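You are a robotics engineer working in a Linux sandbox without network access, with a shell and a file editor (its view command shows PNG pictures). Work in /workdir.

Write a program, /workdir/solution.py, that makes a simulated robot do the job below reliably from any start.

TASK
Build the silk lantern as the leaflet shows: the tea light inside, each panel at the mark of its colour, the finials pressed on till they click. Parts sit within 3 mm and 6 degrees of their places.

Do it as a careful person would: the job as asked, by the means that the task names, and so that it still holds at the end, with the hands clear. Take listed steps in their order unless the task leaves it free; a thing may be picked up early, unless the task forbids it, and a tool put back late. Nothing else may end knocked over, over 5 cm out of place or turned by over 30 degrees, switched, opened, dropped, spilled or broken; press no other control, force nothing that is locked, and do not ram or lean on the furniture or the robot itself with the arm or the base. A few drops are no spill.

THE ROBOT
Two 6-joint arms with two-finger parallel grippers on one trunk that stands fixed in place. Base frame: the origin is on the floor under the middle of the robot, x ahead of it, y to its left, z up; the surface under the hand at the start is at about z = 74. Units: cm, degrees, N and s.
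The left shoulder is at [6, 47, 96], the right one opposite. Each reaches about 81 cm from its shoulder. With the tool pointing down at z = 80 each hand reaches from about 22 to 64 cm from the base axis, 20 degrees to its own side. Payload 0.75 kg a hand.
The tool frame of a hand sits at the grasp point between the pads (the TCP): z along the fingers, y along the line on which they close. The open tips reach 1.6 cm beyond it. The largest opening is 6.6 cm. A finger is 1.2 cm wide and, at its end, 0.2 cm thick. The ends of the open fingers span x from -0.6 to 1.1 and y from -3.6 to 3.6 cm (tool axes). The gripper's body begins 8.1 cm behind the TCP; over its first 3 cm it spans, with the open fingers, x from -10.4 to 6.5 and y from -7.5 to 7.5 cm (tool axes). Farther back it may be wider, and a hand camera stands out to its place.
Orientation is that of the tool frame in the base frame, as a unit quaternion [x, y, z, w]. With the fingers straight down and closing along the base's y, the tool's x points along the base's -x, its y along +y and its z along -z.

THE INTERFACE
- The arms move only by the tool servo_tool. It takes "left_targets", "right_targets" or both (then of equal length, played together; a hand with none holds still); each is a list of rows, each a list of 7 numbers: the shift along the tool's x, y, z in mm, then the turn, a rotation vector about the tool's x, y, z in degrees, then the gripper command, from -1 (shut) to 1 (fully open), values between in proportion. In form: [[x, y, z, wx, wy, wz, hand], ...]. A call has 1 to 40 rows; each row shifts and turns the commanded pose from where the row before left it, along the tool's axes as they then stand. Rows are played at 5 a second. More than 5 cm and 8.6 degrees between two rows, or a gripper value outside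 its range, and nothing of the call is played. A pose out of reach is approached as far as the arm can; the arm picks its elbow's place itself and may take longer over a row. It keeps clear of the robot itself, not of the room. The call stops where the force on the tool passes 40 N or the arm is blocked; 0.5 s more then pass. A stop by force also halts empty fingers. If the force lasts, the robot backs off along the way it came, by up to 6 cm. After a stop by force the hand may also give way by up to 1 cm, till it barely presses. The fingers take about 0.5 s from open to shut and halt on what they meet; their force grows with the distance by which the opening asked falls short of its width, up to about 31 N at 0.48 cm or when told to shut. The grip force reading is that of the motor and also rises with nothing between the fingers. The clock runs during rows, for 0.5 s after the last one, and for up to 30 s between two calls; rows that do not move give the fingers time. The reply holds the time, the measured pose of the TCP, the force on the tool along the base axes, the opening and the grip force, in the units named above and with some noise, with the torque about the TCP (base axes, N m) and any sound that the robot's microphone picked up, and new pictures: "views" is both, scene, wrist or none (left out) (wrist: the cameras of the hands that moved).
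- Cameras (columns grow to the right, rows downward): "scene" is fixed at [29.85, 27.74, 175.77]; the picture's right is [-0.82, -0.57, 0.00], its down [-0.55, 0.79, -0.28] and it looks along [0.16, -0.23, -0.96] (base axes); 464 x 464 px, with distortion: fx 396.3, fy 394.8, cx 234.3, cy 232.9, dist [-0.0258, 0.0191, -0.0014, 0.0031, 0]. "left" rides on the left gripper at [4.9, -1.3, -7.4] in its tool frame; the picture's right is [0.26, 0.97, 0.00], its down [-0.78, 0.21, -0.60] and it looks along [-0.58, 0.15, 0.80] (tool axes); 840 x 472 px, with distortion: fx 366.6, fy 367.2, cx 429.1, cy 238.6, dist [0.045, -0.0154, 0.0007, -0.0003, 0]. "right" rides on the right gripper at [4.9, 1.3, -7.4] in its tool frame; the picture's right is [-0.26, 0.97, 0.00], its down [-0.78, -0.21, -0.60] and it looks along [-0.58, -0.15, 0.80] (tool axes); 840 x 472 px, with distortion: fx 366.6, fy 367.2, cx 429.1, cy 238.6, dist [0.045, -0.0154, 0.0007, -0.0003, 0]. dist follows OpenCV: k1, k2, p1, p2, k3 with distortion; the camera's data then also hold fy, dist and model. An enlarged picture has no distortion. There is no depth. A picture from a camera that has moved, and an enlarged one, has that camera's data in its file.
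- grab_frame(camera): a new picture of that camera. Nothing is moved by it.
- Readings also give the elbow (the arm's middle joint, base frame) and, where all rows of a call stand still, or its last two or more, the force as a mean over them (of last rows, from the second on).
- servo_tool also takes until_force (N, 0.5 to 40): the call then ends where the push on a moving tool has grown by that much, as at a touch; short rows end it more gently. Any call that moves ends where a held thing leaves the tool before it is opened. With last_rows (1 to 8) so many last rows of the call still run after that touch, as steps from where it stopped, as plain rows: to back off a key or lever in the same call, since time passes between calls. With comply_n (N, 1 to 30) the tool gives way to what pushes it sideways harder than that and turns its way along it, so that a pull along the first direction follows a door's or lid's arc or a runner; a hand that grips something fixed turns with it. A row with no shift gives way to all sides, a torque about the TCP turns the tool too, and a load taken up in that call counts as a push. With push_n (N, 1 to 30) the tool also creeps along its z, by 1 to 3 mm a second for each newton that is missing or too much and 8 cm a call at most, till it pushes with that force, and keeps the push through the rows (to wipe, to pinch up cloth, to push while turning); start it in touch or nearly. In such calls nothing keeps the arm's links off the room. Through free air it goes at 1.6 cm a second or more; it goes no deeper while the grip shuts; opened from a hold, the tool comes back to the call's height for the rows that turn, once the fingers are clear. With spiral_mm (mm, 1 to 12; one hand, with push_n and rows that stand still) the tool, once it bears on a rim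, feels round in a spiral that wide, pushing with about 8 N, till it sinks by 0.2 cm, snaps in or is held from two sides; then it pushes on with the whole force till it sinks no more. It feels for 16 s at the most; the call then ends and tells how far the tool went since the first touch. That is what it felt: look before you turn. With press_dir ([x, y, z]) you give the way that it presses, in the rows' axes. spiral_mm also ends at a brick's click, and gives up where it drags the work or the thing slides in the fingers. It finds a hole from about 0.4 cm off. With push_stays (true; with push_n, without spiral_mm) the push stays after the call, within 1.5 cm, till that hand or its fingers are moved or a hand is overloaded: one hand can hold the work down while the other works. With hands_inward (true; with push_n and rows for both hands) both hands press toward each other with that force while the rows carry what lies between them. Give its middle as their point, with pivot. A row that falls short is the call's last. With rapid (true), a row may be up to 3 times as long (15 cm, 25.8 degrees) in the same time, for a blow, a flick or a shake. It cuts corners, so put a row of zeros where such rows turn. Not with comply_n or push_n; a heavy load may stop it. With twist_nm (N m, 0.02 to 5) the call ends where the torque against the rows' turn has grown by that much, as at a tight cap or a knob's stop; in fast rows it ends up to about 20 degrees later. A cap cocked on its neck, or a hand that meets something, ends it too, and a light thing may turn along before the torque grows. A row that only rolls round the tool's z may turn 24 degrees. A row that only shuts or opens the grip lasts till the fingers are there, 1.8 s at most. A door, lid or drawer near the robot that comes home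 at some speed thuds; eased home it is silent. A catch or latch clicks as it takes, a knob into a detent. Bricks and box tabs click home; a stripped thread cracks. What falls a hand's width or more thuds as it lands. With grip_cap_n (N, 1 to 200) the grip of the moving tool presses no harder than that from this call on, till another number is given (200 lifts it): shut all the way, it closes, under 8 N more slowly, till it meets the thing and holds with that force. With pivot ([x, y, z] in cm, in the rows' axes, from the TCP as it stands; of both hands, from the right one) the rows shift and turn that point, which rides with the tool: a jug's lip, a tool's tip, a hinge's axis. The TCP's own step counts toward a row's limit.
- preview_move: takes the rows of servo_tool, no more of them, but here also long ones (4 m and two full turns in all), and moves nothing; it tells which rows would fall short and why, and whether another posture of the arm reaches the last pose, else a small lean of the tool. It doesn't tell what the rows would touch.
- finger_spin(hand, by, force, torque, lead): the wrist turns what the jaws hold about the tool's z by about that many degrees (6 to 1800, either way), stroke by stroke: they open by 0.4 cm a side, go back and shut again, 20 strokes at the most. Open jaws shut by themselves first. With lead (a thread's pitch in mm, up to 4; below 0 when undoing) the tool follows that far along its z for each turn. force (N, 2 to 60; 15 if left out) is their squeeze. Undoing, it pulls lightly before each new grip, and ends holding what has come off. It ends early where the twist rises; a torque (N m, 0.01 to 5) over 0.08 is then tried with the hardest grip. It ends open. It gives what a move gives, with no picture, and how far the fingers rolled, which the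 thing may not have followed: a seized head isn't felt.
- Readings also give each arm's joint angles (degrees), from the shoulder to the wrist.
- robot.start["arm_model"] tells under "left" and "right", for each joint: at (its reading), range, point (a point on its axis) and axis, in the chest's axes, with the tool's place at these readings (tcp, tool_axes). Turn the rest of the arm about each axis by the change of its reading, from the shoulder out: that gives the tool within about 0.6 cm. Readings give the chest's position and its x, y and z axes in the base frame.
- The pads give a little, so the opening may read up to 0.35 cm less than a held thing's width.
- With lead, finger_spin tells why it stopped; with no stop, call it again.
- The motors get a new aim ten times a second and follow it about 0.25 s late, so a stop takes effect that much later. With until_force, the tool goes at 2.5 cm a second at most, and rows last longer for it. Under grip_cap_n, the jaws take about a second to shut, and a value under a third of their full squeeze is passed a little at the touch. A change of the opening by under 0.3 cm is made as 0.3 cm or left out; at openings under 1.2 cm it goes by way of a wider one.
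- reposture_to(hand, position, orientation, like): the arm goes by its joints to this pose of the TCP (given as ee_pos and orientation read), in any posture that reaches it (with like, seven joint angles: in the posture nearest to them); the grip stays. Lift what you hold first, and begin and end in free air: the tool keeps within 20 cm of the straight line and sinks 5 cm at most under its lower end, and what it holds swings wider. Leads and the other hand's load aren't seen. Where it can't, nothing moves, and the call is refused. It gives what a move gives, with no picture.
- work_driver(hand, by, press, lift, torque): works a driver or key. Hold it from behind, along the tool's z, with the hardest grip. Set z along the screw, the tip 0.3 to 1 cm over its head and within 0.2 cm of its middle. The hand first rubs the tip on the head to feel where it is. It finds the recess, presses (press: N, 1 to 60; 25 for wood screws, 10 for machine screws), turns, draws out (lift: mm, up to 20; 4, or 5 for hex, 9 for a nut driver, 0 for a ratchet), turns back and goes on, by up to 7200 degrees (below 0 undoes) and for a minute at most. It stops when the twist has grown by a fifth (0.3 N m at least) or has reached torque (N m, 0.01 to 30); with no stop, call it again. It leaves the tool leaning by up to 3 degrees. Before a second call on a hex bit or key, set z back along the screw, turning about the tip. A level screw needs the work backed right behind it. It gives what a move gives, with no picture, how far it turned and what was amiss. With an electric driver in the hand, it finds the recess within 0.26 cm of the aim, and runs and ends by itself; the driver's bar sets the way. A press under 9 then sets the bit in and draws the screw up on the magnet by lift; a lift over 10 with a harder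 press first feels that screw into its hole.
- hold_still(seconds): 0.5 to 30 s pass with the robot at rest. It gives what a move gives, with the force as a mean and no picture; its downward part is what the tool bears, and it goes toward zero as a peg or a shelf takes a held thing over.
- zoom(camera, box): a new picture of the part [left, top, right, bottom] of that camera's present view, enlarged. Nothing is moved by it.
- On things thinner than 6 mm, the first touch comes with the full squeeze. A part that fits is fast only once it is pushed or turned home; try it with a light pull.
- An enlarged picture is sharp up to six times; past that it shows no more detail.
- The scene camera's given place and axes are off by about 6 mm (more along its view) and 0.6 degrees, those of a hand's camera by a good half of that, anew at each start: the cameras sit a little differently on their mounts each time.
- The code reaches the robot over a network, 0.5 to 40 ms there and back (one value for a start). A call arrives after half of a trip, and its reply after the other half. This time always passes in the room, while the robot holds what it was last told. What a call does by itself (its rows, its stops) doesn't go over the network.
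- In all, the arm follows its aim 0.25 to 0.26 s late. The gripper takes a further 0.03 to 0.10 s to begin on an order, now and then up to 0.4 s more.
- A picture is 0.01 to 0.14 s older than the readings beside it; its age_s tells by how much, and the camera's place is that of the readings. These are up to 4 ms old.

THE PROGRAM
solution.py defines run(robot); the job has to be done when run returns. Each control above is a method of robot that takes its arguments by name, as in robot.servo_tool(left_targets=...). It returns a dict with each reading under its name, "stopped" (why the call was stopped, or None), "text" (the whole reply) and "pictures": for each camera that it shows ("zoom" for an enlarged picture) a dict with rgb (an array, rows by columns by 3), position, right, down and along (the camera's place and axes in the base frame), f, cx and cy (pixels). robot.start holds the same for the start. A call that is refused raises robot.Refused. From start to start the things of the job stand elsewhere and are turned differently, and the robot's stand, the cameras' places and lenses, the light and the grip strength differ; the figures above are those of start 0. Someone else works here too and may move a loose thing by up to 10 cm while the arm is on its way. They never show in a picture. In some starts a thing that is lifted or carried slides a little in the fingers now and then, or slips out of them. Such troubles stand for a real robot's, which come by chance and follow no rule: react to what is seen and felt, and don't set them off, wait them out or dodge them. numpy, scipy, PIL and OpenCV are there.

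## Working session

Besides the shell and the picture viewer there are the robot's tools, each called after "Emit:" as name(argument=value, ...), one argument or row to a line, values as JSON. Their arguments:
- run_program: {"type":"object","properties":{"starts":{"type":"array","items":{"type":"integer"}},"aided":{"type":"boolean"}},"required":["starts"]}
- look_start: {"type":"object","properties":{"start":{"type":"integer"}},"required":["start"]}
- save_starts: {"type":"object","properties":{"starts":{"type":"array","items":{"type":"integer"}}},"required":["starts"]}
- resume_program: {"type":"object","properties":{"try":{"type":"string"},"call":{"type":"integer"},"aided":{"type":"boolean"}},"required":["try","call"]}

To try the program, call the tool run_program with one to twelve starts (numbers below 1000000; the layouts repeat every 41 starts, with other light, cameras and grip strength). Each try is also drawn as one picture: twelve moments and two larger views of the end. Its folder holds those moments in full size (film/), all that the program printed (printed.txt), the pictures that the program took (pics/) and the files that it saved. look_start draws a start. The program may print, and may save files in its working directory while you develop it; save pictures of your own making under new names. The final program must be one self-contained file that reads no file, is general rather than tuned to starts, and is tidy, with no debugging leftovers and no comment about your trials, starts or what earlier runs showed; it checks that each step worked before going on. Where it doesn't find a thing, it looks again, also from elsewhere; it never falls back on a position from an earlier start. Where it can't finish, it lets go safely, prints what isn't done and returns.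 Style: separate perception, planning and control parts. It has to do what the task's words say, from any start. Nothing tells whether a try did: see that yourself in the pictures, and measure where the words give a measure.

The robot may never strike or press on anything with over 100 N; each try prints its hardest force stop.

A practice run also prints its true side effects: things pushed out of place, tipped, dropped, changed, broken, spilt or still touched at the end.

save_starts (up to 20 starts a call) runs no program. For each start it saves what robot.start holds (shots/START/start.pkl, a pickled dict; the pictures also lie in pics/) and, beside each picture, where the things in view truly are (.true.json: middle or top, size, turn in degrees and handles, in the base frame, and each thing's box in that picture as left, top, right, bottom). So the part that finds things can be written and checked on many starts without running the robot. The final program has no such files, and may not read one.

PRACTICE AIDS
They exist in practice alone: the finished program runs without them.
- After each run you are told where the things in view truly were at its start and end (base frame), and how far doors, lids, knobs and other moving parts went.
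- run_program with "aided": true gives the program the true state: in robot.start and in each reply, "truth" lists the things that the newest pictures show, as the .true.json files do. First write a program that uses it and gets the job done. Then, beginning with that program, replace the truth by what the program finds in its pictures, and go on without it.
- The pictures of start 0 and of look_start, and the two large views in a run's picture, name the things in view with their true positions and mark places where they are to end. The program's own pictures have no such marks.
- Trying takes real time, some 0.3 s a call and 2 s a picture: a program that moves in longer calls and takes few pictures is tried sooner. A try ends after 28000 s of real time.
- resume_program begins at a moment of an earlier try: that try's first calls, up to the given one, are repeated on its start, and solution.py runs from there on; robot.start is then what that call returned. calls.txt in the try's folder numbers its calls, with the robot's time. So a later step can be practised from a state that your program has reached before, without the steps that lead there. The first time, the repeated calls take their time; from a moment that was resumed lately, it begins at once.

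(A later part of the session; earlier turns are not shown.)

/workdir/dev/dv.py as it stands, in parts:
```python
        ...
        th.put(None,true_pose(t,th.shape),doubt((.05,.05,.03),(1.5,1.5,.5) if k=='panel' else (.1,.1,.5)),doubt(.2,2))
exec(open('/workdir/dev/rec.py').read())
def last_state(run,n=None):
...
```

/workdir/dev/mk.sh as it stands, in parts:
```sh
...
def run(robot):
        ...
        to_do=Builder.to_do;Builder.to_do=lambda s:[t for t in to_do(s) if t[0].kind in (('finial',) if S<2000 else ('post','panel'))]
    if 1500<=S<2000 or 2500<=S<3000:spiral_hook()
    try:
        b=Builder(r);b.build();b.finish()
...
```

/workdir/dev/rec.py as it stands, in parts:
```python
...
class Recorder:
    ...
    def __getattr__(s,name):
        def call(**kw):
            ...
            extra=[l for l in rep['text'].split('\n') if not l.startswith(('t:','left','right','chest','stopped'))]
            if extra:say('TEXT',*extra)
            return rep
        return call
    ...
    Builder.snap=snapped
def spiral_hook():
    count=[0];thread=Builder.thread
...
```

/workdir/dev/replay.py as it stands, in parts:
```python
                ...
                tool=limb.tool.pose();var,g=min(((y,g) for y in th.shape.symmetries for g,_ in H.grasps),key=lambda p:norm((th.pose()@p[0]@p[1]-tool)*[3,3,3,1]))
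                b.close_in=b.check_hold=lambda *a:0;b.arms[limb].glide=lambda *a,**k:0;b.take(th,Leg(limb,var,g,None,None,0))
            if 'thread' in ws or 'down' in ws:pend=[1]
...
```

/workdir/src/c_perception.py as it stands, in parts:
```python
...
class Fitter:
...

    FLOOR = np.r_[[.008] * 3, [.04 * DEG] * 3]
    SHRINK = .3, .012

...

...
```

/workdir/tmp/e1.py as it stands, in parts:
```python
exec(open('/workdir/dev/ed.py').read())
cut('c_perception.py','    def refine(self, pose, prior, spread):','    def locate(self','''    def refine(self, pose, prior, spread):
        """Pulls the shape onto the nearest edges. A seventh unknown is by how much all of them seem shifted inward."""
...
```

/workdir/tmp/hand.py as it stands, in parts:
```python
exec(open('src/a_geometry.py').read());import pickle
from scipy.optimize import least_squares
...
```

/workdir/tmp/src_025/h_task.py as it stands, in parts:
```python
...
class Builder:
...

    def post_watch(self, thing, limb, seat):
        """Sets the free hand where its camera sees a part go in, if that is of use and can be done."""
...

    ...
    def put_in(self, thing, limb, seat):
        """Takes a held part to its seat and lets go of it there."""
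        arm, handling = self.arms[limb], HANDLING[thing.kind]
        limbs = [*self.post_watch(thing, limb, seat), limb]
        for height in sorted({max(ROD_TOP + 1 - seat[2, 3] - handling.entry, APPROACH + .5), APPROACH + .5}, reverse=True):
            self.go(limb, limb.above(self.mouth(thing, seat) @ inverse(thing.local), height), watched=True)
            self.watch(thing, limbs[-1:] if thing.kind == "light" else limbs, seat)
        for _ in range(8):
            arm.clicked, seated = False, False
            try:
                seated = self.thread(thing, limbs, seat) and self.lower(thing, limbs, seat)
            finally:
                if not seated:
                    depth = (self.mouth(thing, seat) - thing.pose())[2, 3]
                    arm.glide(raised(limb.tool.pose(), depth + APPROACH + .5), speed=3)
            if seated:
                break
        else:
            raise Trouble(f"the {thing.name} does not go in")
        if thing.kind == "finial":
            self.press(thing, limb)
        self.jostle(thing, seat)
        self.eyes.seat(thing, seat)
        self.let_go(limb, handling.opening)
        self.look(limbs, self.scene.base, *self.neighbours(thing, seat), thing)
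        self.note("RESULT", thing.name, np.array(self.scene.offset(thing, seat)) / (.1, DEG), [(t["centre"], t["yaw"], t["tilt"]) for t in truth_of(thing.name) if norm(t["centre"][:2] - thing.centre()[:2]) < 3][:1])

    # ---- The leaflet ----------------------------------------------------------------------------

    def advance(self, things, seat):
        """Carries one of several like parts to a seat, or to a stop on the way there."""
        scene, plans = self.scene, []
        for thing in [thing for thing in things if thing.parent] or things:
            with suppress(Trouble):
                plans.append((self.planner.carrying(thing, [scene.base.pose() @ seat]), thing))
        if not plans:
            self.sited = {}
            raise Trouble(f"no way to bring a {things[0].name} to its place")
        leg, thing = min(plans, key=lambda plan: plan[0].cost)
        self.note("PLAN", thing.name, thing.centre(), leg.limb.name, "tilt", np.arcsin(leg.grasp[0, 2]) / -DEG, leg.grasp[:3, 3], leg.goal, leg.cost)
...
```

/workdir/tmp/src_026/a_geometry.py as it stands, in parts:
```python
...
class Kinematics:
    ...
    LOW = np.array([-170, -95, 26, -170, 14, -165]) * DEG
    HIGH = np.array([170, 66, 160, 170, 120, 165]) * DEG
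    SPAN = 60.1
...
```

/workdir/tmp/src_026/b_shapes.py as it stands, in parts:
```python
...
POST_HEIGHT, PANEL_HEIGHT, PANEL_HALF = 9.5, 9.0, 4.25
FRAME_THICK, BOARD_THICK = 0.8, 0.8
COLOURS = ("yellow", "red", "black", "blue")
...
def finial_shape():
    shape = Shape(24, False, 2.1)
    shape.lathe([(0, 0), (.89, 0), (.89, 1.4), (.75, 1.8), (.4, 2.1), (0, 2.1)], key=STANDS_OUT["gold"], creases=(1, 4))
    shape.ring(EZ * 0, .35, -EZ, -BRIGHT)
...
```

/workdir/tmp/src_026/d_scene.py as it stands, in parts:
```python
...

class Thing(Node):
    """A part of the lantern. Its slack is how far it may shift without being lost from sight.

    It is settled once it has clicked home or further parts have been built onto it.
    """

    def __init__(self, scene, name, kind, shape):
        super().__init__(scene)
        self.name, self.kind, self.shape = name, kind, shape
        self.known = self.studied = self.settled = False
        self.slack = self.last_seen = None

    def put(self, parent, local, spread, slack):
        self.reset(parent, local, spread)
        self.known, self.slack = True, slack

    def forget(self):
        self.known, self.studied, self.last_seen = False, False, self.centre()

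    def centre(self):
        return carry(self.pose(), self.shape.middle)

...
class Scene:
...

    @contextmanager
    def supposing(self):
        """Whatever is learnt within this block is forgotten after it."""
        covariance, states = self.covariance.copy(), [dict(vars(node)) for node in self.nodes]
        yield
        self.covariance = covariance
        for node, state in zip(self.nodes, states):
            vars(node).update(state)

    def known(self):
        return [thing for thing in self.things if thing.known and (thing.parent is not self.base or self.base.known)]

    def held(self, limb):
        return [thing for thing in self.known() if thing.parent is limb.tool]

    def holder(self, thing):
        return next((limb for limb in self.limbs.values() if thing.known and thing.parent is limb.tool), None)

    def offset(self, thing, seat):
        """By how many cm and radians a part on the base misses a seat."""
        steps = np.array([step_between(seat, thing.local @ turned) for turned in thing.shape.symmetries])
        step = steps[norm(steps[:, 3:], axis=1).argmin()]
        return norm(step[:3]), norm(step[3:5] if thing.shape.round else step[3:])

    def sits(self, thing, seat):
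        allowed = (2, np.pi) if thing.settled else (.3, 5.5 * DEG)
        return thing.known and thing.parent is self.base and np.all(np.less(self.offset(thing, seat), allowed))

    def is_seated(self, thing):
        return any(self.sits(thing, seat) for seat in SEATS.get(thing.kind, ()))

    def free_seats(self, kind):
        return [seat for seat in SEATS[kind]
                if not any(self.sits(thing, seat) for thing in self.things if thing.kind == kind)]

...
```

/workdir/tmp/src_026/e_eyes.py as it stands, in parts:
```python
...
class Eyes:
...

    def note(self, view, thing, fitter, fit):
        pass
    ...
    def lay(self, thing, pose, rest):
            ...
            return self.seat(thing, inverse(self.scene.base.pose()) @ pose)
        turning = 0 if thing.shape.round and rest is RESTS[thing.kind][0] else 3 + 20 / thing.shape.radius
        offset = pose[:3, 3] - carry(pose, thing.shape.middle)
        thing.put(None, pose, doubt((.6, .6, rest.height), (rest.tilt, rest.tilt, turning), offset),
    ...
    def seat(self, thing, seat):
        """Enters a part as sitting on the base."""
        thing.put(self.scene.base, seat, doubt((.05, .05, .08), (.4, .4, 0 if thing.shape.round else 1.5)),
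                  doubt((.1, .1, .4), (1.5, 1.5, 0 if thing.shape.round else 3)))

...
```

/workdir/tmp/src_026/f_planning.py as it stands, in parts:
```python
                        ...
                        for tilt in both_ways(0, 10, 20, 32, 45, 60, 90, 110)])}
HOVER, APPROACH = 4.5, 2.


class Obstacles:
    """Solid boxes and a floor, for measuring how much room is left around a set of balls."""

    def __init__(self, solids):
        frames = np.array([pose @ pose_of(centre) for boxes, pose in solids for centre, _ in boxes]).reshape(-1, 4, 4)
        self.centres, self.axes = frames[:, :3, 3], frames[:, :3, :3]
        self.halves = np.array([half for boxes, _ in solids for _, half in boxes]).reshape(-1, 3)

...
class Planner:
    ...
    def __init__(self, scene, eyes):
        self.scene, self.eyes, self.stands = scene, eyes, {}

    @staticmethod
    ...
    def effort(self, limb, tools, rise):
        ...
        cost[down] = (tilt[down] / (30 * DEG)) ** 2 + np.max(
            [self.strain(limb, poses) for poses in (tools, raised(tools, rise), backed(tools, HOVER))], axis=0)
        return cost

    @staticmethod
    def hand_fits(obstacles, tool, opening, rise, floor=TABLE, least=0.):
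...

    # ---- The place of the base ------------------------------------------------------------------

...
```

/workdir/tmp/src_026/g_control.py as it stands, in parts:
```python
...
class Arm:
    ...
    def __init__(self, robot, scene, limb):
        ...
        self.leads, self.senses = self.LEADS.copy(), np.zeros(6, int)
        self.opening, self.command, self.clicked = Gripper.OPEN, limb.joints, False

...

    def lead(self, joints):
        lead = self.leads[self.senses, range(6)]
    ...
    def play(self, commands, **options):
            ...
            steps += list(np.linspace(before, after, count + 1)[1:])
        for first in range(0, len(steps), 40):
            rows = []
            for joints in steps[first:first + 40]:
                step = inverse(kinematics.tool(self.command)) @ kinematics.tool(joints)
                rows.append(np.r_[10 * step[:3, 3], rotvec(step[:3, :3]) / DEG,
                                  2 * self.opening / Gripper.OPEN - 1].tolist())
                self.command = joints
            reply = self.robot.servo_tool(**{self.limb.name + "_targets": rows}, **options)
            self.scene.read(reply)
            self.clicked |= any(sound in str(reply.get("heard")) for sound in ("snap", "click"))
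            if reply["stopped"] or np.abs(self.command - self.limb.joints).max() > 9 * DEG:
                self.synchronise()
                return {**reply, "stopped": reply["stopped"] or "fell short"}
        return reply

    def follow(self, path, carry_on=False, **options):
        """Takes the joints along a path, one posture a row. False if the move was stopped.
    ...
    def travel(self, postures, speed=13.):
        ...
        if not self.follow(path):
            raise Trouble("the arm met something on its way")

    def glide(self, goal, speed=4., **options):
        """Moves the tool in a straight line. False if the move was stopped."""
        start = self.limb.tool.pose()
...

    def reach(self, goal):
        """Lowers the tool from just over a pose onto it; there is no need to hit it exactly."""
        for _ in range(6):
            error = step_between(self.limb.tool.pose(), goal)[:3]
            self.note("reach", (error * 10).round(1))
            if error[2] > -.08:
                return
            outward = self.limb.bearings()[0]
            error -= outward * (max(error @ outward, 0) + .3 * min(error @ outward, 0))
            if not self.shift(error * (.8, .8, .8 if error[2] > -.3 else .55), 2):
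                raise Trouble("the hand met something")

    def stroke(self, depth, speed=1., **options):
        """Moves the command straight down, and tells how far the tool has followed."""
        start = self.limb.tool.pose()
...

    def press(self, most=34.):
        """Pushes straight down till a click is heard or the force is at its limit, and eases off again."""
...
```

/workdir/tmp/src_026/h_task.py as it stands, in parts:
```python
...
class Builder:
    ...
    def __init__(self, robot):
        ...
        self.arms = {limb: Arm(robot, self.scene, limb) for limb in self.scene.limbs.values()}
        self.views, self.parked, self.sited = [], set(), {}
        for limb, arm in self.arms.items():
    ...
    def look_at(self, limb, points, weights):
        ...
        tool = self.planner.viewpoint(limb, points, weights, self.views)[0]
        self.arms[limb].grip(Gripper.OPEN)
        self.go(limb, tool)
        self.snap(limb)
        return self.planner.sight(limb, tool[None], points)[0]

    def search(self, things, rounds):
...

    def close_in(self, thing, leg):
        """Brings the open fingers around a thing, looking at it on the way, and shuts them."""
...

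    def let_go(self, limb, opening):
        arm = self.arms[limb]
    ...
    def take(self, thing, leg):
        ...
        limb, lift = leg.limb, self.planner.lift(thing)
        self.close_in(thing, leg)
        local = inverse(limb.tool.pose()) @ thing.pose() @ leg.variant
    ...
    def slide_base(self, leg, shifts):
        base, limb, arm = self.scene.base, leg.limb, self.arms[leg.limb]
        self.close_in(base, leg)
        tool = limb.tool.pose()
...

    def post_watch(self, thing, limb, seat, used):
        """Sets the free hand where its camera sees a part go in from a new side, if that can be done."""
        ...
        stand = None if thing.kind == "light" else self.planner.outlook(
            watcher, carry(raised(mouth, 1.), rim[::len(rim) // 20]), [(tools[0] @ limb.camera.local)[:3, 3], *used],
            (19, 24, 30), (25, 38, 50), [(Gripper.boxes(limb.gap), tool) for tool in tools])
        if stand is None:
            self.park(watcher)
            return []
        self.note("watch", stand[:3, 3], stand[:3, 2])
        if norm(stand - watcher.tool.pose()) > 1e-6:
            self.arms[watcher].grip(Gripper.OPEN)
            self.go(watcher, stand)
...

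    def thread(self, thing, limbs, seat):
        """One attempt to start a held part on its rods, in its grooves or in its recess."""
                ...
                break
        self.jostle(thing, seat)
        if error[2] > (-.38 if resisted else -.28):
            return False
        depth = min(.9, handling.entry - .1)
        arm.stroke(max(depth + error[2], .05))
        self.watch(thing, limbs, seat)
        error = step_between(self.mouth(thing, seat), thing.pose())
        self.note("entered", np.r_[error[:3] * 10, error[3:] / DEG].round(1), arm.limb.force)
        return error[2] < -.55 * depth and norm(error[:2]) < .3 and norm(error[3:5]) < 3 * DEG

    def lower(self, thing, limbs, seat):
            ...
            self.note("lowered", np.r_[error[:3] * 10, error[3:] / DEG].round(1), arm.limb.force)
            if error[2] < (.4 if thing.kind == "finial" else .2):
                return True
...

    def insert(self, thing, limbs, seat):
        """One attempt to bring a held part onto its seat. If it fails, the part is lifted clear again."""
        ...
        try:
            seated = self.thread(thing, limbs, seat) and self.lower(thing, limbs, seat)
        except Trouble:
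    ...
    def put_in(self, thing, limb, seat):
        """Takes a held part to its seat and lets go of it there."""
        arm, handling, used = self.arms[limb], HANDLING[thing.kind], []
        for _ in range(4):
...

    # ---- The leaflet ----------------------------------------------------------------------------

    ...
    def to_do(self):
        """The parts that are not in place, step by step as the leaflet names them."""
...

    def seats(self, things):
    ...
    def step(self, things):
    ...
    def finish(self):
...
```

```bash
cd /workdir; for s in 15 0 6; do echo == $s; grep -E "RESULT|TROUBLE|PLAN|STUDY|held|gap" runs/026_start$s/notes.txt | awk '/finial/{f=1} f' | grep -v -E "PLAN (post|top|tea|[a-z]+ panel)" | awk '/PLAN finial|STUDY finial/{f=1} f' | cut -c1-210 | head -n 48; done
```

```text
== 15
1298 t2024.7 STUDY finial [ 47.73 -28.1   75.52] True [ 47.76 -28.09  75.93] 0.04 [(1.04, 0), (0.8, 90), (0.76, 131), (0.76, 83), (0.43, 90)] [([48.3, -28.3, 75.8], 0)]
1307 t2048.6 STUDY finial [ 57.25 -30.97  75.45] True [ 57.22 -31.    75.92] 0.05 [(1.06, 0), (0.53, 90), (0.47, 95), (0.16, 90), (0.16, 125)] [([57.8, -31.3, 75.8], 0)]
1316 t2070.7 STUDY finial [ 54.51 -36.58  74.54] True [ 54.38 -36.59  74.84] 91.83 [(0.88, 92), (0.87, 92), (0.87, 92), (0.85, 92), (0.44, 106)] [([54.9, -37.0, 74.9], 90)]
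1325 t2098.9 STUDY finial [ 58.04 -36.56  74.45] True [ 58.09 -36.4   74.82] 91.02 [(0.92, 91), (0.92, 91), (0.91, 91), (0.89, 91), (0.44, 125)] [([58.5, -36.8, 74.9], 90)]
1325 t2098.9 PLAN finial [ 47.76 -28.11  75.93] right tilt -20.0 [-0.08  0.    2.  ] 0 1.22
1334 t2130.0 gap 1.7
1334 t2130.0 held [ 0.6 -1.   0.   0.6 -0.   0.2]
1392 t2195.8 RESULT True finial [0.45 0.23] [([37.8, 8.0, 86.8], -56.0, 0)]
1392 t2195.8 PLAN finial [ 57.21 -31.01  75.93] right tilt -20.0 [-0.08  0.    2.  ] 0 0.95
1402 t2218.0 gap 1.66
1402 t2218.0 held [-0.4 -0.5 -1.1 -0.5  0.4  0. ]
1624 t2483.4 RESULT True finial [0.36 0.08] [([27.8, 9.1, 86.8], -90.0, 0)]
1624 t2483.4 PLAN finial [ 54.39 -36.61  74.85] right tilt -45.0 [-0.6   0.    1.93] 0 5.25
1636 t2510.3 gap 1.66
1636 t2510.3 held [-0.1 -1.4  0.7  0.7 -0.6 -1.4]
1716 t2601.7 RESULT True finial [2.37 2.09] [([36.8, -1.8, 86.8], 4.0, 0)]
1716 t2601.7 PLAN finial [ 58.1  -36.41  74.83] right tilt 90.0 [1.15 0.   0.6 ] None 9.02
1724 t2619.8 gap 1.66
1724 t2619.8 held [-0.6  1.3  0.2 -0.6 -0.   0.1]
1744 t2659.8 STUDY finial [ 52.51 -54.09  74.9 ] True [ 52.66 -54.14  74.9 ] 91.27 [(1.03, 91), (1.02, 91), (1.02, 91), (0.57, 103), (0.43, 157)] [([53.0, -54.4, 74.9], 90)]
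1744 t2659.8 PLAN finial [ 52.66 -54.14  74.9 ] right tilt -90.0 [-1.15  0.    1.2 ] None 8.62
1755 t2688.2 gap 1.63
1755 t2688.2 held [-0.7 -1.   0.3  0.1 -0.4  0.2]
1775 t2734.0 STUDY finial [ 52.46 -40.1   74.9 ] True [ 52.41 -40.15  74.94] 90.83 [(1.03, 91), (1.02, 91), (0.16, 0), (0.15, 0), (0.15, 0)] [([52.9, -40.4, 74.9], 90)]
1775 t2734.0 PLAN finial [ 52.41 -40.15  74.94] right tilt -45.0 [-0.6   0.    1.93] 0 4.61
1788 t2756.1 TROUBLE the hand met something
1788 t2756.1 PLAN finial [ 52.4  -40.14  74.93] right tilt -45.0 [-0.6   0.    1.93] 0 4.62
1801 t2772.9 TROUBLE the hand met something
1801 t2772.9 PLAN finial [ 52.41 -40.12  74.92] right tilt -45.0 [-0.6   0.    1.93] 0 4.63
1813 t2789.1 TROUBLE the hand met something
1813 t2789.1 PLAN finial [ 52.42 -40.12  74.91] right tilt -45.0 [-0.6   0.    1.93] 0 4.64
1826 t2806.3 TROUBLE the hand met something
1826 t2806.3 PLAN finial [ 52.54 -39.97  74.91] right tilt -45.0 [-0.6   0.    1.93] 0 4.7
1838 t2822.6 TROUBLE the hand met something
1838 t2822.6 PLAN finial [ 52.56 -39.96  74.91] right tilt -45.0 [-0.6   0.    1.93] 0 4.73
1850 t2839.6 TROUBLE the hand met something
1850 t2839.6 PLAN finial [ 52.56 -39.95  74.91] right tilt -45.0 [-0.6   0.    1.93] 0 4.71
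1862 t2856.7 TROUBLE the hand met something
1862 t2856.7 PLAN finial [ 52.57 -39.94  74.91] right tilt -45.0 [-0.6   0.    1.93] 0 4.71
1874 t2873.5 TROUBLE the hand met something
1874 t2873.5 PLAN finial [ 52.58 -39.92  74.91] right tilt -45.0 [-0.6   0.    1.93] 0 4.72
1887 t2891.4 TROUBLE the hand met something
== 0
787 t1254.2 STUDY finial [ 51.85 -28.67  75.62] True [ 51.81 -28.67  75.72] 0.01 [(1.11, 0), (0.51, 88), (0.51, 91), (0.46, 130), (0.45, 89)] [([52.0, -28.3, 75.8], 0)]
796 t1277.4 STUDY finial [ 52.53 -36.22  75.41] True [ 52.38 -36.08  75.72] 0.03 [(1.07, 0), (0.54, 93), (0.52, 92), (0.44, 90), (0.43, 172)] [([52.7, -35.8, 75.8], 0)]
805 t1300.7 STUDY finial [ 56.41 -30.33  75.34] True [ 56.33 -30.25  75.75] 0.03 [(1.06, 0), (0.78, 88), (0.75, 89), (0.47, 91), (0.16, 125)] [([56.6, -29.9, 75.8], 0)]
815 t1327.8 STUDY finial [ 60.44 -36.19  74.74] True [ 60.48 -36.16  74.59] 90.84 [(1.03, 91), (0.19, 0), (0.19, 0), (0.19, 0), (0.16, 125)] [([60.7, -35.8, 74.9], 90)]
815 t1327.8 PLAN finial [ 52.38 -36.08  75.72] right tilt -20.0 [-0.08  0.    2.  ] 0 1.33
825 t1354.0 gap 1.65
825 t1354.0 held [ 0.6 -0.  -0.7 -0.6  0.1  0.4]
867 t1404.4 RESULT True finial [0.47 0.31] [([37.3, 8.9, 86.8], 169.0, 0)]
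867 t1404.4 PLAN finial [ 51.79 -28.66  75.72] right tilt -20.0 [-0.08  0.    2.  ] 0 0.93
877 t1426.1 gap 1.68
877 t1426.1 held [ 0.6 -0.4 -0.4 -0.4 -0.2  1. ]
963 t1518.0 RESULT True finial [0.37 0.2 ] [([39.2, -0.9, 86.8], 25.0, 0)]
963 t1518.0 PLAN finial [ 56.32 -30.24  75.74] right tilt -20.0 [-0.08  0.    2.  ] 0 0.94
973 t1537.1 gap 1.65
973 t1537.1 held [ 0.8  0.2  0.2  0.1  0.6 -0.2]
1005 t1580.1 RESULT True finial [0.43 0.42] [([27.5, 7.1, 86.8], 164.0, 0)]
1005 t1580.1 PLAN finial [ 60.48 -36.15  74.58] right tilt -90.0 [-1.15  0.    1.2 ] None 9.01
1014 t1599.7 gap 1.68
1014 t1599.7 held [-2.4  0.7 -1.7 -0.6 -0.7  0.1]
1033 t1637.5 STUDY finial [ 48.64 -54.47  74.9 ] True [ 48.69 -53.83  74.72] 90.49 [(1.02, 90), (1.01, 91), (1.01, 91), (1.01, 91), (1.0, 91)] [([49.1, -53.5, 74.9], 90)]
1033 t1637.5 PLAN finial [ 48.69 -53.83  74.72] right tilt -45.0 [-0.6   0.    1.93] 0 4.59
1043 t1665.2 gap 1.65
1043 t1665.2 held [-1.  -0.8 -0.4  0.6 -0.4  0.3]
1182 t1818.5 RESULT True finial [1.32 0.29] [([29.3, -2.7, 86.8], -113.0, 0)]
== 6
934 t1417.8 STUDY finial [ 46.91 -22.73  75.8 ] True [ 46.83 -22.86  75.88] 0.01 [(1.04, 0), (0.74, 88), (0.46, 112), (0.44, 91), (0.16, 125)] [([46.7, -23.2, 75.8], 0)]
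943 t1445.2 STUDY finial [ 53.37 -22.34  75.51] True [ 53.22 -22.38  75.86] 0.0 [(1.07, 0), (0.51, 92), (0.47, 105), (0.46, 103), (0.45, 88)] [([53.1, -22.9, 75.8], 0)]
952 t1470.4 STUDY finial [ 60.63 -29.18  74.87] True [ 60.58 -29.19  75.04] 0.03 [(1.14, 0), (0.56, 92), (0.46, 127), (0.41, 85), (0.18, 90)] [([60.4, -29.8, 75.0], 0)]
961 t1495.7 STUDY finial [ 47.84 -32.8   74.82] True [ 47.83 -32.68  74.82] 128.1 [(0.94, 128), (0.93, 127), (0.91, 128), (0.87, 116), (0.55, 135)] [([47.6, -33.2, 74.9], 125)]
961 t1495.7 PLAN finial [ 46.83 -22.86  75.88] right tilt -32.0 [-0.33  0.    2.  ] 0 2.51
972 t1538.0 gap 1.69
972 t1538.0 held [-0.6 -1.7 -1.4  0.4  0.1 -0.4]
1074 t1648.0 RESULT True finial [0.83 0.13] [([38.7, 11.6, 86.8], 16.0, 0)]
1074 t1648.0 PLAN finial [ 53.2  -22.37  75.86] right tilt -10.0 [0.12 0.   1.97] 0 0.9
1084 t1669.5 gap 1.66
1084 t1669.5 held [ 0.  -0.2  0.4  0.3 -0.3  0. ]
1147 t1739.7 RESULT False finial [1.67 0.05] [([40.0, 1.7, 86.9], -72.0, 0)]
1147 t1739.7 PLAN finial [ 60.56 -29.17  75.04] right tilt -20.0 [-0.08  0.    2.  ] 0 1.08
1157 t1759.9 gap 1.66
1157 t1759.9 held [-0.7 -2.1 -0.6  0.8  0.7  0.4]
1451 t2091.0 TROUBLE the finial does not go in
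1451 t2091.0 PLAN finial [28.39 11.21 90.23] right tilt -28.31 [-0.27 -0.03  1.77] 0 0.91
1618 t2280.4 RESULT False finial [3.07 0.15] [([28.8, 11.6, 86.9], 13.0, 0)]
1618 t2280.4 PLAN finial [ 47.82 -32.68  74.83] right tilt -70.0 [-1.18  0.    0.79] None 9.5
1630 t2305.7 gap 1.63
1630 t2305.7 held [-0.9 -0.1 -0.2  1.5 -0.5  0. ]
1649 t2344.4 STUDY finial [ 51.41 -36.05  74.9 ] True [ 51.52 -36.05  74.79] 90.68 [(1.05, 91), (0.17, 0), (0.16, 0), (0.15, 90), (0.15, 0)] [([51.2, -36.5, 74.9], 90)]
1649 t2344.4 PLAN finial [ 51.52 -36.05  74.79] right tilt -90.0 [-1.15  0.    1.2 ] None 8.61
1660 t2367.1 gap 1.63
1660 t2367.1 held [ 0.1 -0.2 -1.2  0.3  0.3 -0. ]
1680 t2414.1 STUDY finial [ 53.03 -50.07  74.9 ] True [ 52.99 -50.02  74.75] 90.92 [(1.08, 91), (1.08, 91), (1.05, 91), (1.04, 91), (0.95, 94)] [([52.5, -50.5, 74.9], 90)]
1680 t2414.1 PLAN finial [ 52.99 -50.02  74.75] right tilt 90.0 [1.15 0.   0.6 ] None 8.61
1691 t2446.6 gap 1.63
1691 t2446.6 held [ 0.6  0.4 -0.7 -0.   0.3  0.1]
1711 t2484.5 STUDY finial [ 46.28 -51.91  74.9 ] True [ 46.22 -51.81  74.68] 91.08 [(1.06, 91), (1.06, 91), (1.03, 91), (0.71, 86), (0.42, 137)] [([45.7, -52.3, 74.9], 90)]
1711 t2484.5 PLAN finial [ 46.22 -51.81  74.68] right tilt -45.0 [-0.6   0.    1.93] 0 4.63
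1724 t2523.0 gap 1.65
1724 t2523.0 held [-0.7 -2.5 -0.3  0.3 -0.4  0.3]
1800 t2611.6 RESULT False finial [0.64 0.05] [([29.1, 2.0, 86.9], 84.0, 0)]
```

```bash
cd /workdir; cat > tmp/e2.py <<'E'
exec(open('/workdir/dev/ed.py').read())
sub('c_perception.py','SHRINK = .3, .012','SHRINK = .35, .014')
sub('a_geometry.py','HIGH = np.array([170, 66, 160,','HIGH = np.array([170, 66, 150,')
# ---- scene
cut('d_scene.py','class Thing(Node):','    def forget(self):','''class Thing(Node):
    """A part of the lantern. Its slack is how far it may shift without being lost from sight.

    It is settled once it has clicked home or further parts have been built onto it.
    """

    def __init__(self, scene, name, kind, shape):
        super().__init__(scene)
        self.name, self.kind, self.shape = name, kind, shape
        self.known = self.studied = self.settled = self.clicked = False
        self.slack = self.last_seen = None
        self.insertions = self.presses = 0

    def put(self, parent, local, spread, slack):
        """Enters a pose. A round thing's turn about its own axis is left alone."""
        keep = np.eye(6)
        keep[3:, 3:] -= self.shape.round * np.outer(local[:3, 2], local[:3, 2])
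        self.reset(parent, local, keep @ spread @ keep)
        self.known, self.slack = True, keep @ slack @ keep

''')
cut('d_scene.py','    def offset(self, thing, seat):','    def is_seated','''    def offset(self, thing, seat):
        """How far a part on the base is beside a seat, above it and turned against it."""
        steps = np.array([step_between(seat, thing.local @ turned) for turned in thing.shape.symmetries])
        step = steps[norm(steps[:, 3:], axis=1).argmin()]
        return norm(step[:2]), step[2], norm(step[3:5] if thing.shape.round else step[3:])

    def sits(self, thing, seat):
        """A part that is home is guided from the sides and cannot sink, so its height tells the most."""
        allowed = (2, 2, np.pi) if thing.settled else (.55, .33, 5.5 * DEG)
        return thing.known and thing.parent is self.base and np.all(np.less(self.offset(thing, seat), allowed))

''')
sub('e_eyes.py','''        turning = 0 if thing.shape.round and rest is RESTS[thing.kind][0] else 3 + 20 / thing.shape.radius
        offset =''','''        turning = 3 + 20 / thing.shape.radius
        offset =''')
sub('e_eyes.py','''        thing.put(self.scene.base, seat, doubt((.05, .05, .08), (.4, .4, 0 if thing.shape.round else 1.5)),
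                  doubt((.1, .1, .4), (1.5, 1.5, 0 if thing.shape.round else 3)))''','''        thing.put(self.scene.base, seat, doubt((.05, .05, .08), (.4, .4, 1.5)), doubt((.1, .1, .4), (1.5, 1.5, 3)))''')
# ---- planning
sub('f_planning.py','''HOVER, APPROACH = 4.5, 2.
''','''HOVER, APPROACH = 4.5, 2.
# Poses at which the lower edge of the shut finger tips bears on the top of a finial.
PRESSES = np.array([grasp(EZ * FINIAL_HEIGHT, tilt, 0) @ pose_of(EX * .4 * np.sign(tilt))
                    for tilt in both_ways(0, 10, 20, 32)])
''')
sub('b_shapes.py','FRAME_THICK, BOARD_THICK = 0.8, 0.8','FRAME_THICK, BOARD_THICK, FINIAL_HEIGHT = 0.8, 0.8, 2.1')
sub('b_shapes.py','''    shape = Shape(24, False, 2.1)
    shape.lathe([(0, 0), (.89, 0), (.89, 1.4), (.75, 1.8), (.4, 2.1), (0, 2.1)], key=STANDS_OUT["gold"], creases=(1, 4))''','''    shape = Shape(24, False, FINIAL_HEIGHT)
    shape.lathe([(0, 0), (.89, 0), (.89, 1.4), (.75, 1.8), (.4, FINIAL_HEIGHT), (0, FINIAL_HEIGHT)],
                key=STANDS_OUT["gold"], creases=(1, 4))''')
sub('f_planning.py','''    def __init__(self, solids):
        frames =''','''    # The robot's own deck and the columns of its arms.
    ROBOT = np.array([((0, 0, 63.3), (17.8, 70, 20)), ((6, 47, 96), (9, 9, 13)), ((6, -47, 96), (9, 9, 13))])

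    def __init__(self, solids):
        solids = [*solids, (self.ROBOT, np.eye(4))]
        frames =''')
sub('f_planning.py',' for centre, _ in boxes]).reshape(-1, 4, 4)',' for centre, _ in boxes])')
sub('f_planning.py',' for _, half in boxes]).reshape(-1, 3)',' for _, half in boxes])')
sub('f_planning.py','''        self.scene, self.eyes, self.stands = scene, eyes, {}
''','''        self.scene, self.eyes, self.stands, self.setbacks = scene, eyes, {}, []

    def shun(self, tool):
        """Notes a tool pose at which something went wrong, so that others are tried first."""
        self.setbacks = [*self.setbacks[-5:], tool]
''')
sub('f_planning.py','''            [self.strain(limb, poses) for poses in (tools, raised(tools, rise), backed(tools, HOVER))], axis=0)
''','''            [self.strain(limb, poses) for poses in (tools, raised(tools, rise), backed(tools, HOVER))], axis=0)
        for setback in self.setbacks:
            cost[down] += 2 * np.exp(-np.sum(((tools - setback) * (2, 2, 2, .5)) ** 2, axis=(1, 2)))
''')
sub('f_planning.py','''    # ---- The place of the base ---''','''    def pressing(self, finial):
        """The arm and the pose, in a finial's frame, with which to press on it."""
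        limbs, holds = list(self.scene.limbs.values()), (finial.shape.symmetries[:, None] @ PRESSES).reshape(-1, 4, 4)
        tools, obstacles = finial.pose() @ holds, Obstacles(self.scene.solids(but=(finial, *limbs)))
        costs = np.array([self.effort(limb, tools, APPROACH) for limb in limbs])
        for arm, hold in zip(*np.unravel_index(np.argsort(costs, axis=None), costs.shape)):
            if np.isfinite(costs[arm, hold]) and self.hand_fits(obstacles, tools[hold], 0, APPROACH):
                return limbs[arm], holds[hold]
        raise Trouble("no way to press on the finial")

    # ---- The place of the base ---''')
# ---- control
cut('g_control.py','        self.opening, self.command, self.clicked','    def lead(self','''        self.opening, self.command = Gripper.OPEN, limb.joints
        self.clicked = self.adrift = False

    def call(self, control, **arguments):
        try:
            reply = control(**arguments)
        except self.robot.Refused as refusal:
            raise Trouble(f"a move was refused: {refusal}") from None
        self.scene.read(reply)
        self.clicked |= any(sound in str(reply.get("heard")) for sound in ("snap", "click"))
        return reply

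    def synchronise(self):
        """Makes the robot's commanded pose a known one. Close to the robot's body that has to wait."""
        kinematics, self.command, self.adrift = self.limb.kinematics, self.limb.joints, True
        pose = kinematics.tool(self.command)
        with suppress(Trouble):
            self.call(self.robot.reposture_to, hand=self.limb.name, position=pose[:3, 3].tolist(),
                      orientation=Rotation.from_matrix(pose[:3, :3]).as_quat().tolist(),
                      like=kinematics.to_readings(self.command).tolist())
            self.adrift = False

''')
cut('g_control.py','        for first in range(0, len(steps), 40):','    def follow(','''        for first in range(0, len(steps), 40):
            batch = steps[first:first + 40]
            poses = [kinematics.tool(joints) for joints in (self.command, *batch)]
            moves = [inverse(before) @ after for before, after in zip(poses, poses[1:])]
            rows = [np.r_[10 * move[:3, 3], rotvec(move[:3, :3]) / DEG, 2 * self.opening / Gripper.OPEN - 1]
                    for move in moves]
            reply = self.call(self.robot.servo_tool, **{self.limb.name + "_targets": np.round(rows, 7).tolist()}, **options)
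            self.command = batch[-1]
            if (reply["stopped"] or any("out of reach" in name for name in reply)
                    or np.abs(self.command - self.limb.joints).max() > 15 * DEG):
                self.synchronise()
                return {**reply, "stopped": reply["stopped"] or "fell short"}
        return reply

''')
sub('g_control.py','''            raise Trouble("the arm met something on its way")
''','''            raise Trouble("the arm met something on its way")
        if self.adrift:
            self.synchronise()
''')
cut('g_control.py','    def reach(self, goal):','    def stroke(','''    def reach(self, goal):
        """Lowers the tool from just over a pose onto it, or till it touches; it need not hit the pose exactly."""
        least = np.inf
        for _ in range(6):
            error, least = step_between(self.limb.tool.pose(), goal)[:3], min(least, self.limb.force[2])
            self.note("reach", (error * 10).round(1), self.limb.force)
            if error[2] > -.08 or self.limb.force[2] > max(least + 6, 9):
                return
            outward = self.limb.bearings()[0]
            error -= outward * (max(error @ outward, 0) + .3 * min(error @ outward, 0))
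            if not self.shift(error * (.8, .8, .8 if error[2] > -.3 else .55), 2):
                raise Trouble("the hand met something")

''')
cut('g_control.py','    def press(self, most=34.):','    def note(','''    def feel_around(self):
        """Feels in a small spiral for where the held part goes down, under a light push."""
        down = -self.limb.kinematics.tool(self.command)[2, :3]
        if not self.play([self.command] * 3, push_n=8, spiral_mm=5, press_dir=down.tolist())["stopped"]:
            self.synchronise()

    def press(self, most=35.):
        """Pushes straight down till a click is heard or the force is at its limit, and eases off again."""
        start = self.limb.tool.pose()
        for _ in range(24):
            drift = (self.limb.tool.pose() - start)[:3, 3]
            self.note("press", drift * 10, self.limb.force)
            if (self.clicked or self.limb.force[2] > most or norm(drift) > 1
                    or not self.shift(-drift * (.4, .4, 0) - .3 * EZ, 2)):
                break
        self.glide(self.limb.tool.pose())

''')
# ---- task
sub('h_task.py','self.views, self.parked, self.sited = [], set(), {}','self.views, self.watched_from, self.parked, self.sited = [], [], set(), {}')
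sub('h_task.py','''        self.arms[limb].grip(Gripper.OPEN)
        self.go(limb, tool)
        self.snap(limb)
''','''        self.arms[limb].grip(Gripper.OPEN)
        with suppress(Trouble):
            self.go(limb, tool)
        self.snap(limb)
''')
sub('h_task.py','''                self.arms[limb].grip(Gripper.OPEN)
                self.go(limb, stand)
                views.append(self.snap(limb))
                eyes.append(limb.camera.pose()[:3, 3])
''','''                eyes.append((stand @ limb.camera.local)[:3, 3])
                self.arms[limb].grip(Gripper.OPEN)
                with suppress(Trouble):
                    self.go(limb, stand)
                    views.append(self.snap(limb))
''')
cut('h_task.py','    def close_in(self, thing, leg):','    def let_go(','''    @contextmanager
    def closing_in(self, thing, limb, hold, opening):
        """Brings a hand to a pose at a thing, looking on the way. If the block fails, the hand draws back."""
        arm, planned = self.arms[limb], thing.pose() @ hold
        self.planner.shun(planned)
        arm.grip(opening)
        self.go(limb, backed(planned, HOVER))
        try:
            for rise in (2., .7):
                self.look([limb], thing)
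                drift = step_between(planned, thing.pose() @ hold)
                self.note("drift", drift[:3].round(2), (drift[3:] / DEG).round(1))
                if norm(drift[:3]) > 1.2 or norm(drift[3:]) > 12 * DEG:
                    raise Trouble(f"the {thing.name} lies otherwise than it seemed")
                if not arm.glide(limb.above(thing.pose() @ hold, rise), carry_on=rise < 1):
                    raise Trouble("the hand met something")
            arm.reach(thing.pose() @ hold)
            yield
        except Trouble:
            arm.grip(opening)
            arm.glide(backed(planned, HOVER))
            raise
        self.planner.setbacks.pop()

    def seize(self, thing, leg):
        limb, handling = leg.limb, HANDLING[thing.kind]
        with self.closing_in(thing, limb, leg.variant @ leg.grasp, handling.opening):
            self.arms[limb].grip(0)
            self.note("gap", limb.gap)
            if not -.5 < limb.gap - handling.width < .35:
                thing.loosen(thing.slack)
                raise Trouble(f"the fingers missed the {thing.name}")

''')
sub('h_task.py','self.close_in(thing, leg)','self.seize(thing, leg)')
sub('h_task.py','self.close_in(base, leg)','self.seize(base, leg)')
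sub('h_task.py','def post_watch(self, thing, limb, seat, used):','def post_watch(self, thing, limb, seat):')
sub('h_task.py','''            watcher, carry(raised(mouth, 1.), rim[::len(rim) // 20]), [(tools[0] @ limb.camera.local)[:3, 3], *used],
            (19,''','''            watcher, carry(raised(mouth, 1.), rim[::len(rim) // 20]),
            [(tools[0] @ limb.camera.local)[:3, 3], *self.watched_from[-3:]],
            (19,''')
sub('h_task.py','''        self.note("watch", stand[:3, 3], stand[:3, 2])
''','''        self.note("watch", stand[:3, 3], stand[:3, 2])
        self.watched_from.append((stand @ watcher.camera.local)[:3, 3])
''')
sub('h_task.py','def thread(self, thing, limbs, seat):','def thread(self, thing, limbs, seat, by_feel):')
sub('h_task.py','''        self.jostle(thing, seat)
        if error[2] > (-.38 if resisted else -.28):
            return False
        depth = min(.9, handling.entry - .1)
        arm.stroke(max(depth + error[2], .05))
''','''        self.jostle(thing, seat)
        depth = min(.9, handling.entry - .1)
        if error[2] < (-.38 if resisted else -.28):
            arm.stroke(max(depth + error[2], .05))
        elif by_feel:
            arm.feel_around()
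            self.jostle(thing, seat)
        else:
            return False
''')
sub('h_task.py','if error[2] < (.4 if thing.kind == "finial" else .2):','if error[2] < (.3 if thing.kind == "finial" else .2):')
sub('h_task.py','def insert(self, thing, limbs, seat):','def insert(self, thing, limbs, seat, by_feel):')
sub('h_task.py','self.thread(thing, limbs, seat) and','self.thread(thing, limbs, seat, by_feel) and')
cut('h_task.py','        arm, handling, used = self.arms[limb]','    # ---- The leaflet','''        arm, handling = self.arms[limb], HANDLING[thing.kind]
        self.planner.shun(self.scene.base.pose() @ seat @ inverse(thing.local))
        for _ in range(3):
            limbs = [*self.post_watch(thing, limb, seat), limb]
            for height in sorted({max(ROD_TOP + 1 - seat[2, 3] - handling.entry, APPROACH + .5), APPROACH + .5}, reverse=True):
                self.go(limb, limb.above(self.mouth(thing, seat) @ inverse(thing.local), height), watched=True)
                self.watch(thing, limbs, seat)
            if any(self.insert(thing, limbs, seat, attempt > 0 and thing.kind != "panel") for attempt in range(3)):
                break
        else:
            raise Trouble(f"the {thing.name} does not go in")
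        self.planner.setbacks.pop()
        self.watched_from = []
        thing.insertions += 1
        thing.clicked, thing.settled = arm.clicked, arm.clicked or thing.insertions > 2
        self.jostle(thing, seat)
        self.eyes.seat(thing, seat)
        self.let_go(limb, handling.opening)
        self.look(limbs, self.scene.base, *self.neighbours(thing, seat), thing)
        self.note("RESULT", arm.clicked, thing.name, np.array(self.scene.offset(thing, seat)) / (.1, .1, DEG), [(t["centre"], t["yaw"], t["tilt"]) for t in truth_of(thing.name) if norm(t["centre"][:2] - thing.centre()[:2]) < 3][:1])

    def press_home(self, finial):
        """Presses on the top of a finial with the shut finger tips till it clicks."""
        limb, hold = self.planner.pressing(finial)
        arm = self.arms[limb]
        arm.clicked = False
        with self.closing_in(finial, limb, hold, 0):
            arm.press()
            finial.presses += 1
            finial.clicked, finial.settled = arm.clicked, arm.clicked or finial.settled
            self.jostle(finial, finial.local)
            self.note("PRESSED", arm.clicked, limb.name, tilt_of(hold) / DEG, [t["centre"] for t in truth_of(finial.name) if norm(t["centre"][:2] - finial.centre()[:2]) < 3][:1])
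            if not finial.clicked:
                raise Trouble("the finial has not clicked")
        self.let_go(limb, 0)

''')
sub('h_task.py','''        loose = [thing for thing in self.scene.things if not self.scene.is_seated(thing)]
''','''        loose = [thing for thing in self.scene.things if not self.scene.is_seated(thing)
                 or thing.kind == "finial" and not thing.clicked and thing.presses < 3]
''')
sub('h_task.py','''        self.search([scene.base] + ([] if holding else things), 4)
''','''        self.search([scene.base] + ([] if holding else things), 4)
        if kind == "finial" and scene.base.known and not holding and any(map(scene.is_seated, things)):
            return self.press_home(next(filter(scene.is_seated, things)))
''')
sub('h_task.py','''        left = [thing.name for step in self.to_do() for thing in step]
        print("Not in place: " + ", ".join(left) if left else "The lantern is built.")''','''        left = [f"{thing.name} ({'no click heard' if self.scene.is_seated(thing) else 'not in place'})"
                for thing in self.scene.things if thing is not self.scene.base
                and not (self.scene.is_seated(thing) and (thing.clicked or thing.kind != "finial"))]
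        print("Not done: " + ", ".join(left) if left else "The lantern is built.")''')
s=open('/workdir/dev/rec.py').read()
s=s[:s.index('def spiral_hook')]
s=s.replace("            if extra:say('TEXT',*extra)\n","            extra+=[l for l in rep['text'].split('\\n') if 'out of reach' in l]\n            if extra:say('TEXT',*extra)\n            if rep.get('t',0)>4500:raise SystemError('time cap')\n")
open('/workdir/dev/rec.py','w').write(s)
s=open('/workdir/dev/mk.sh').read().replace("    if 1500<=S<2000 or 2500<=S<3000:spiral_hook()\n","");open('/workdir/dev/mk.sh','w').write(s)
s=open('/workdir/dev/replay.py').read().replace("b.close_in=","b.seize=");open('/workdir/dev/replay.py','w').write(s)
E
python tmp/e2.py && bash dev/mk.sh && echo ok; python - <<'E'
import json,numpy as np
exec(open('/workdir/dev/dv.py').read())
for s in range(41):
    T=truth(s);P=[(round(np.hypot(t['centre'][0]-6,t['centre'][1]-47)),t['name'].split()[0],t['centre'][:2],t['yaw']) for t in T if 'silk' in t['name']]
    if P and max(P)[0]>=57:
        print(s,sorted(P)[-2:],[(t['centre'],t['yaw'],t['size']) for t in T if t['name']=='panel board'][:1],[t['centre'][:2] for t in T if t['name']=='lantern base'][:1])
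E
```

```text
ok
4 [(53, 'black', [51.7, 19.2], -100.0), (59, 'blue', [57.1, 18.3], -100.0)] [([46.4, 20.1, 75.3], -100.0, [15.0, 28.0, 2.6])] [[50.4, -2.0]]
7 [(57, 'black', [56.9, 20.5], -96.0), (63, 'blue', [62.4, 19.9], -96.0)] [([51.6, 21.0, 75.3], -96.0, [15.0, 28.0, 2.6])] [[44.9, 0.0]]
8 [(53, 'black', [50.4, 17.5], -90.0), (58, 'blue', [55.9, 17.5], -90.0)] [] [[49.1, -1.8]]
9 [(54, 'black', [55.3, 26.0], -91.0), (59, 'blue', [60.8, 25.9], -91.0)] [([50.0, 26.1, 75.3], -91.0, [15.0, 28.0, 2.6])] [[49.9, 5.9]]
12 [(59, 'black', [55.8, 16.1], -92.0), (63, 'blue', [61.3, 15.9], -92.0)] [([50.4, 16.2, 75.3], -92.0, [15.0, 28.0, 2.6])] [[50.0, -2.4]]
14 [(56, 'black', [55.4, 19.9], -85.0), (61, 'blue', [60.9, 20.4], -85.0)] [] [[48.3, 1.2]]
17 [(52, 'black', [50.8, 20.2], -105.0), (57, 'blue', [56.1, 18.8], -105.0)] [([45.6, 21.6, 75.3], -105.0, [15.0, 28.0, 2.6])] [[45.1, 0.0]]
18 [(52, 'black', [51.8, 22.2], -100.0), (57, 'blue', [57.2, 21.3], -100.0)] [([46.5, 23.2, 75.3], -100.0, [15.0, 28.0, 2.6])] [[49.9, -0.2]]
23 [(54, 'black', [56.4, 26.5], -95.0), (60, 'blue', [61.8, 26.1], -95.0)] [([51.0, 26.9, 75.3], -95.0, [15.0, 28.0, 2.6])] [[42.9, 5.6]]
24 [(52, 'black', [55.7, 31.1], -107.0), (58, 'blue', [60.9, 29.4], -107.0)] [([50.6, 32.6, 75.3], -107.0, [15.0, 28.0, 2.6])] [[54.5, 9.4]]
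27 [(52, 'black', [56.8, 34.3], -78.0), (57, 'blue', [62.2, 35.5], -78.0)] [([51.5, 33.1, 75.3], -78.0, [15.0, 28.0, 2.6])] [[54.3, 10.8]]
30 [(54, 'black', [51.9, 19.0], -96.0), (59, 'blue', [57.3, 18.4], -96.0)] [([46.5, 19.5, 75.3], -96.0, [15.0, 28.0, 2.6])] [[45.3, -1.3]]
33 [(59, 'black', [56.5, 16.4], -98.0), (64, 'blue', [61.9, 15.6], -98.0)] [([51.2, 17.1, 75.3], -98.0, [15.0, 28.0, 2.6])] [[48.1, -3.1]]
34 [(55, 'black', [56.7, 25.0], -100.0), (61, 'blue', [62.1, 24.1], -100.0)] [([51.4, 25.9, 75.3], -100.0, [15.0, 28.0, 2.6])] [[44.1, 1.9]]
36 [(52, 'black', [55.7, 31.1], -83.0), (57, 'blue', [61.2, 31.8], -83.0)] [([50.4, 30.5, 75.3], -83.0, [15.0, 28.0, 2.6])] [[44.1, 11.5]]
37 [(63, 'black', [61.3, 16.0], -98.0), (69, 'blue', [66.8, 15.2], -98.0)] [] [[57.1, -4.3]]
38 [(53, 'black', [57.1, 32.4], -91.0), (58, 'blue', [62.6, 32.4], -91.0)] [([51.7, 32.5, 75.3], -91.0, [15.0, 28.0, 2.6])] [[54.2, 13.0]]
39 [(53, 'black', [56.3, 30.2], -85.0), (58, 'blue', [61.8, 30.6], -85.0)] [([51.0, 29.8, 75.3], -85.0, [15.0, 28.0, 2.6])] [[57.3, 10.7]]
40 [(56, 'black', [56.1, 21.3], -76.0), (61, 'blue', [61.5, 22.6], -76.0)] [([50.9, 20.0, 75.3], -76.0, [15.0, 28.0, 2.6])] [[55.5, -3.2]]
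```

```bash
cd /workdir; grep -n -E "PLAN .*panel" runs/026_start0/notes.txt | cut -c1-150; ls runs/026_start0/raw_0{5[0-2],6[6-8]}*left* | tr '\n' ' '; python - <<'E'
exec(open('/workdir/dev/dv.py').read())
for s in (33,37):
    print([ (t['name'],t['centre'],t['yaw'],t['size']) for t in truth(s) if t['name'] not in('grooved post','gold finial')])
E
```

```text
327:366 t617.6 PLAN yellow panel [40.32 25.1  79.32] left tilt -0.0 [-1.7   0.    9.15] 0 0.05
412:423 t700.3 PLAN red panel [45.87 25.19 79.25] left tilt -0.0 [-1.7   0.    9.15] 0 0.01
492:476 t780.2 PLAN black panel [51.42 25.28 79.3 ] left tilt 20.0 [-1.43  0.    9.  ] 0 1.5
590:553 t889.5 PLAN black panel [33.99 -2.41 80.04] right tilt -0.0 [-1.7   0.    9.15] 0 0.05
720:658 t1041.2 PLAN blue panel [56.92 25.38 79.28] left tilt -0.0 [-1.7   0.    9.15] 0 0.07
runs/026_start0/raw_0662_left.png runs/026_start0/raw_0664_left.png runs/026_start0/raw_0674_left.png runs/026_start0/raw_0677_left.png runs/026_start0/raw_0680_left.png [('lantern base', [48.1, -3.1, 80.3], -73.0, [14.8, 14.8, 12.6]), ('battery tea light', [38.6, 15.8, 76.7], -152.0, [3.8, 3.8, 3.8]), ('red silk panel', [51.0, 17.1, 79.3], -98.0, [8.5, 0.3, 9.0]), ('blue silk panel', [61.9, 15.6, 79.3], -98.0, [8.5, 0.3, 9.0]), ('black silk panel', [56.5, 16.4, 79.3], -98.0, [8.5, 0.3, 9.0]), ('yellow silk panel', [45.6, 17.9, 79.3], -98.0, [8.5, 0.3, 9.0]), ('lantern top frame', [41.5, -26.8, 76.4], -94.0, [13.2, 13.2, 0.8]), ('panel board', [51.2, 17.1, 75.3], -98.0, [15.0, 28.0, 2.6])]
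[('lantern base', [57.1, -4.3, 80.3], -117.0, [14.8, 14.8, 12.6]), ('battery tea light', [45.3, 23.3, 76.7], -11.0, [3.8, 3.8, 3.8]), ('red silk panel', [55.9, 16.7, 79.3], -98.0, [8.5, 0.3, 9.0]), ('blue silk panel', [66.8, 15.2, 79.3], -98.0, [8.5, 0.3, 9.0]), ('black silk panel', [61.3, 16.0, 79.3], -98.0, [8.5, 0.3, 9.0]), ('yellow silk panel', [50.4, 17.4, 79.3], -98.0, [8.5, 0.3, 9.0]), ('lantern top frame', [45.8, -28.7, 76.4], -91.0, [13.2, 13.2, 0.8]), ('post board', [52.6, -28.8, 75.2], -91.0, [23.0, 28.0, 2.4])]ls: cannot access 'runs/026_start0/raw_05[0-2]*left*': No such file or directory
```

```bash
cd /workdir; python - <<'E'
import cv2,numpy as np
a=[cv2.imread('runs/026_start0/raw_%04d_left.png'%n) for n in (662,664)]
cv2.imwrite('tmp/a.png',np.vstack([cv2.resize(x,None,fx=1.3,fy=1.3) for x in a]))
E
```

```text
(no output)
```

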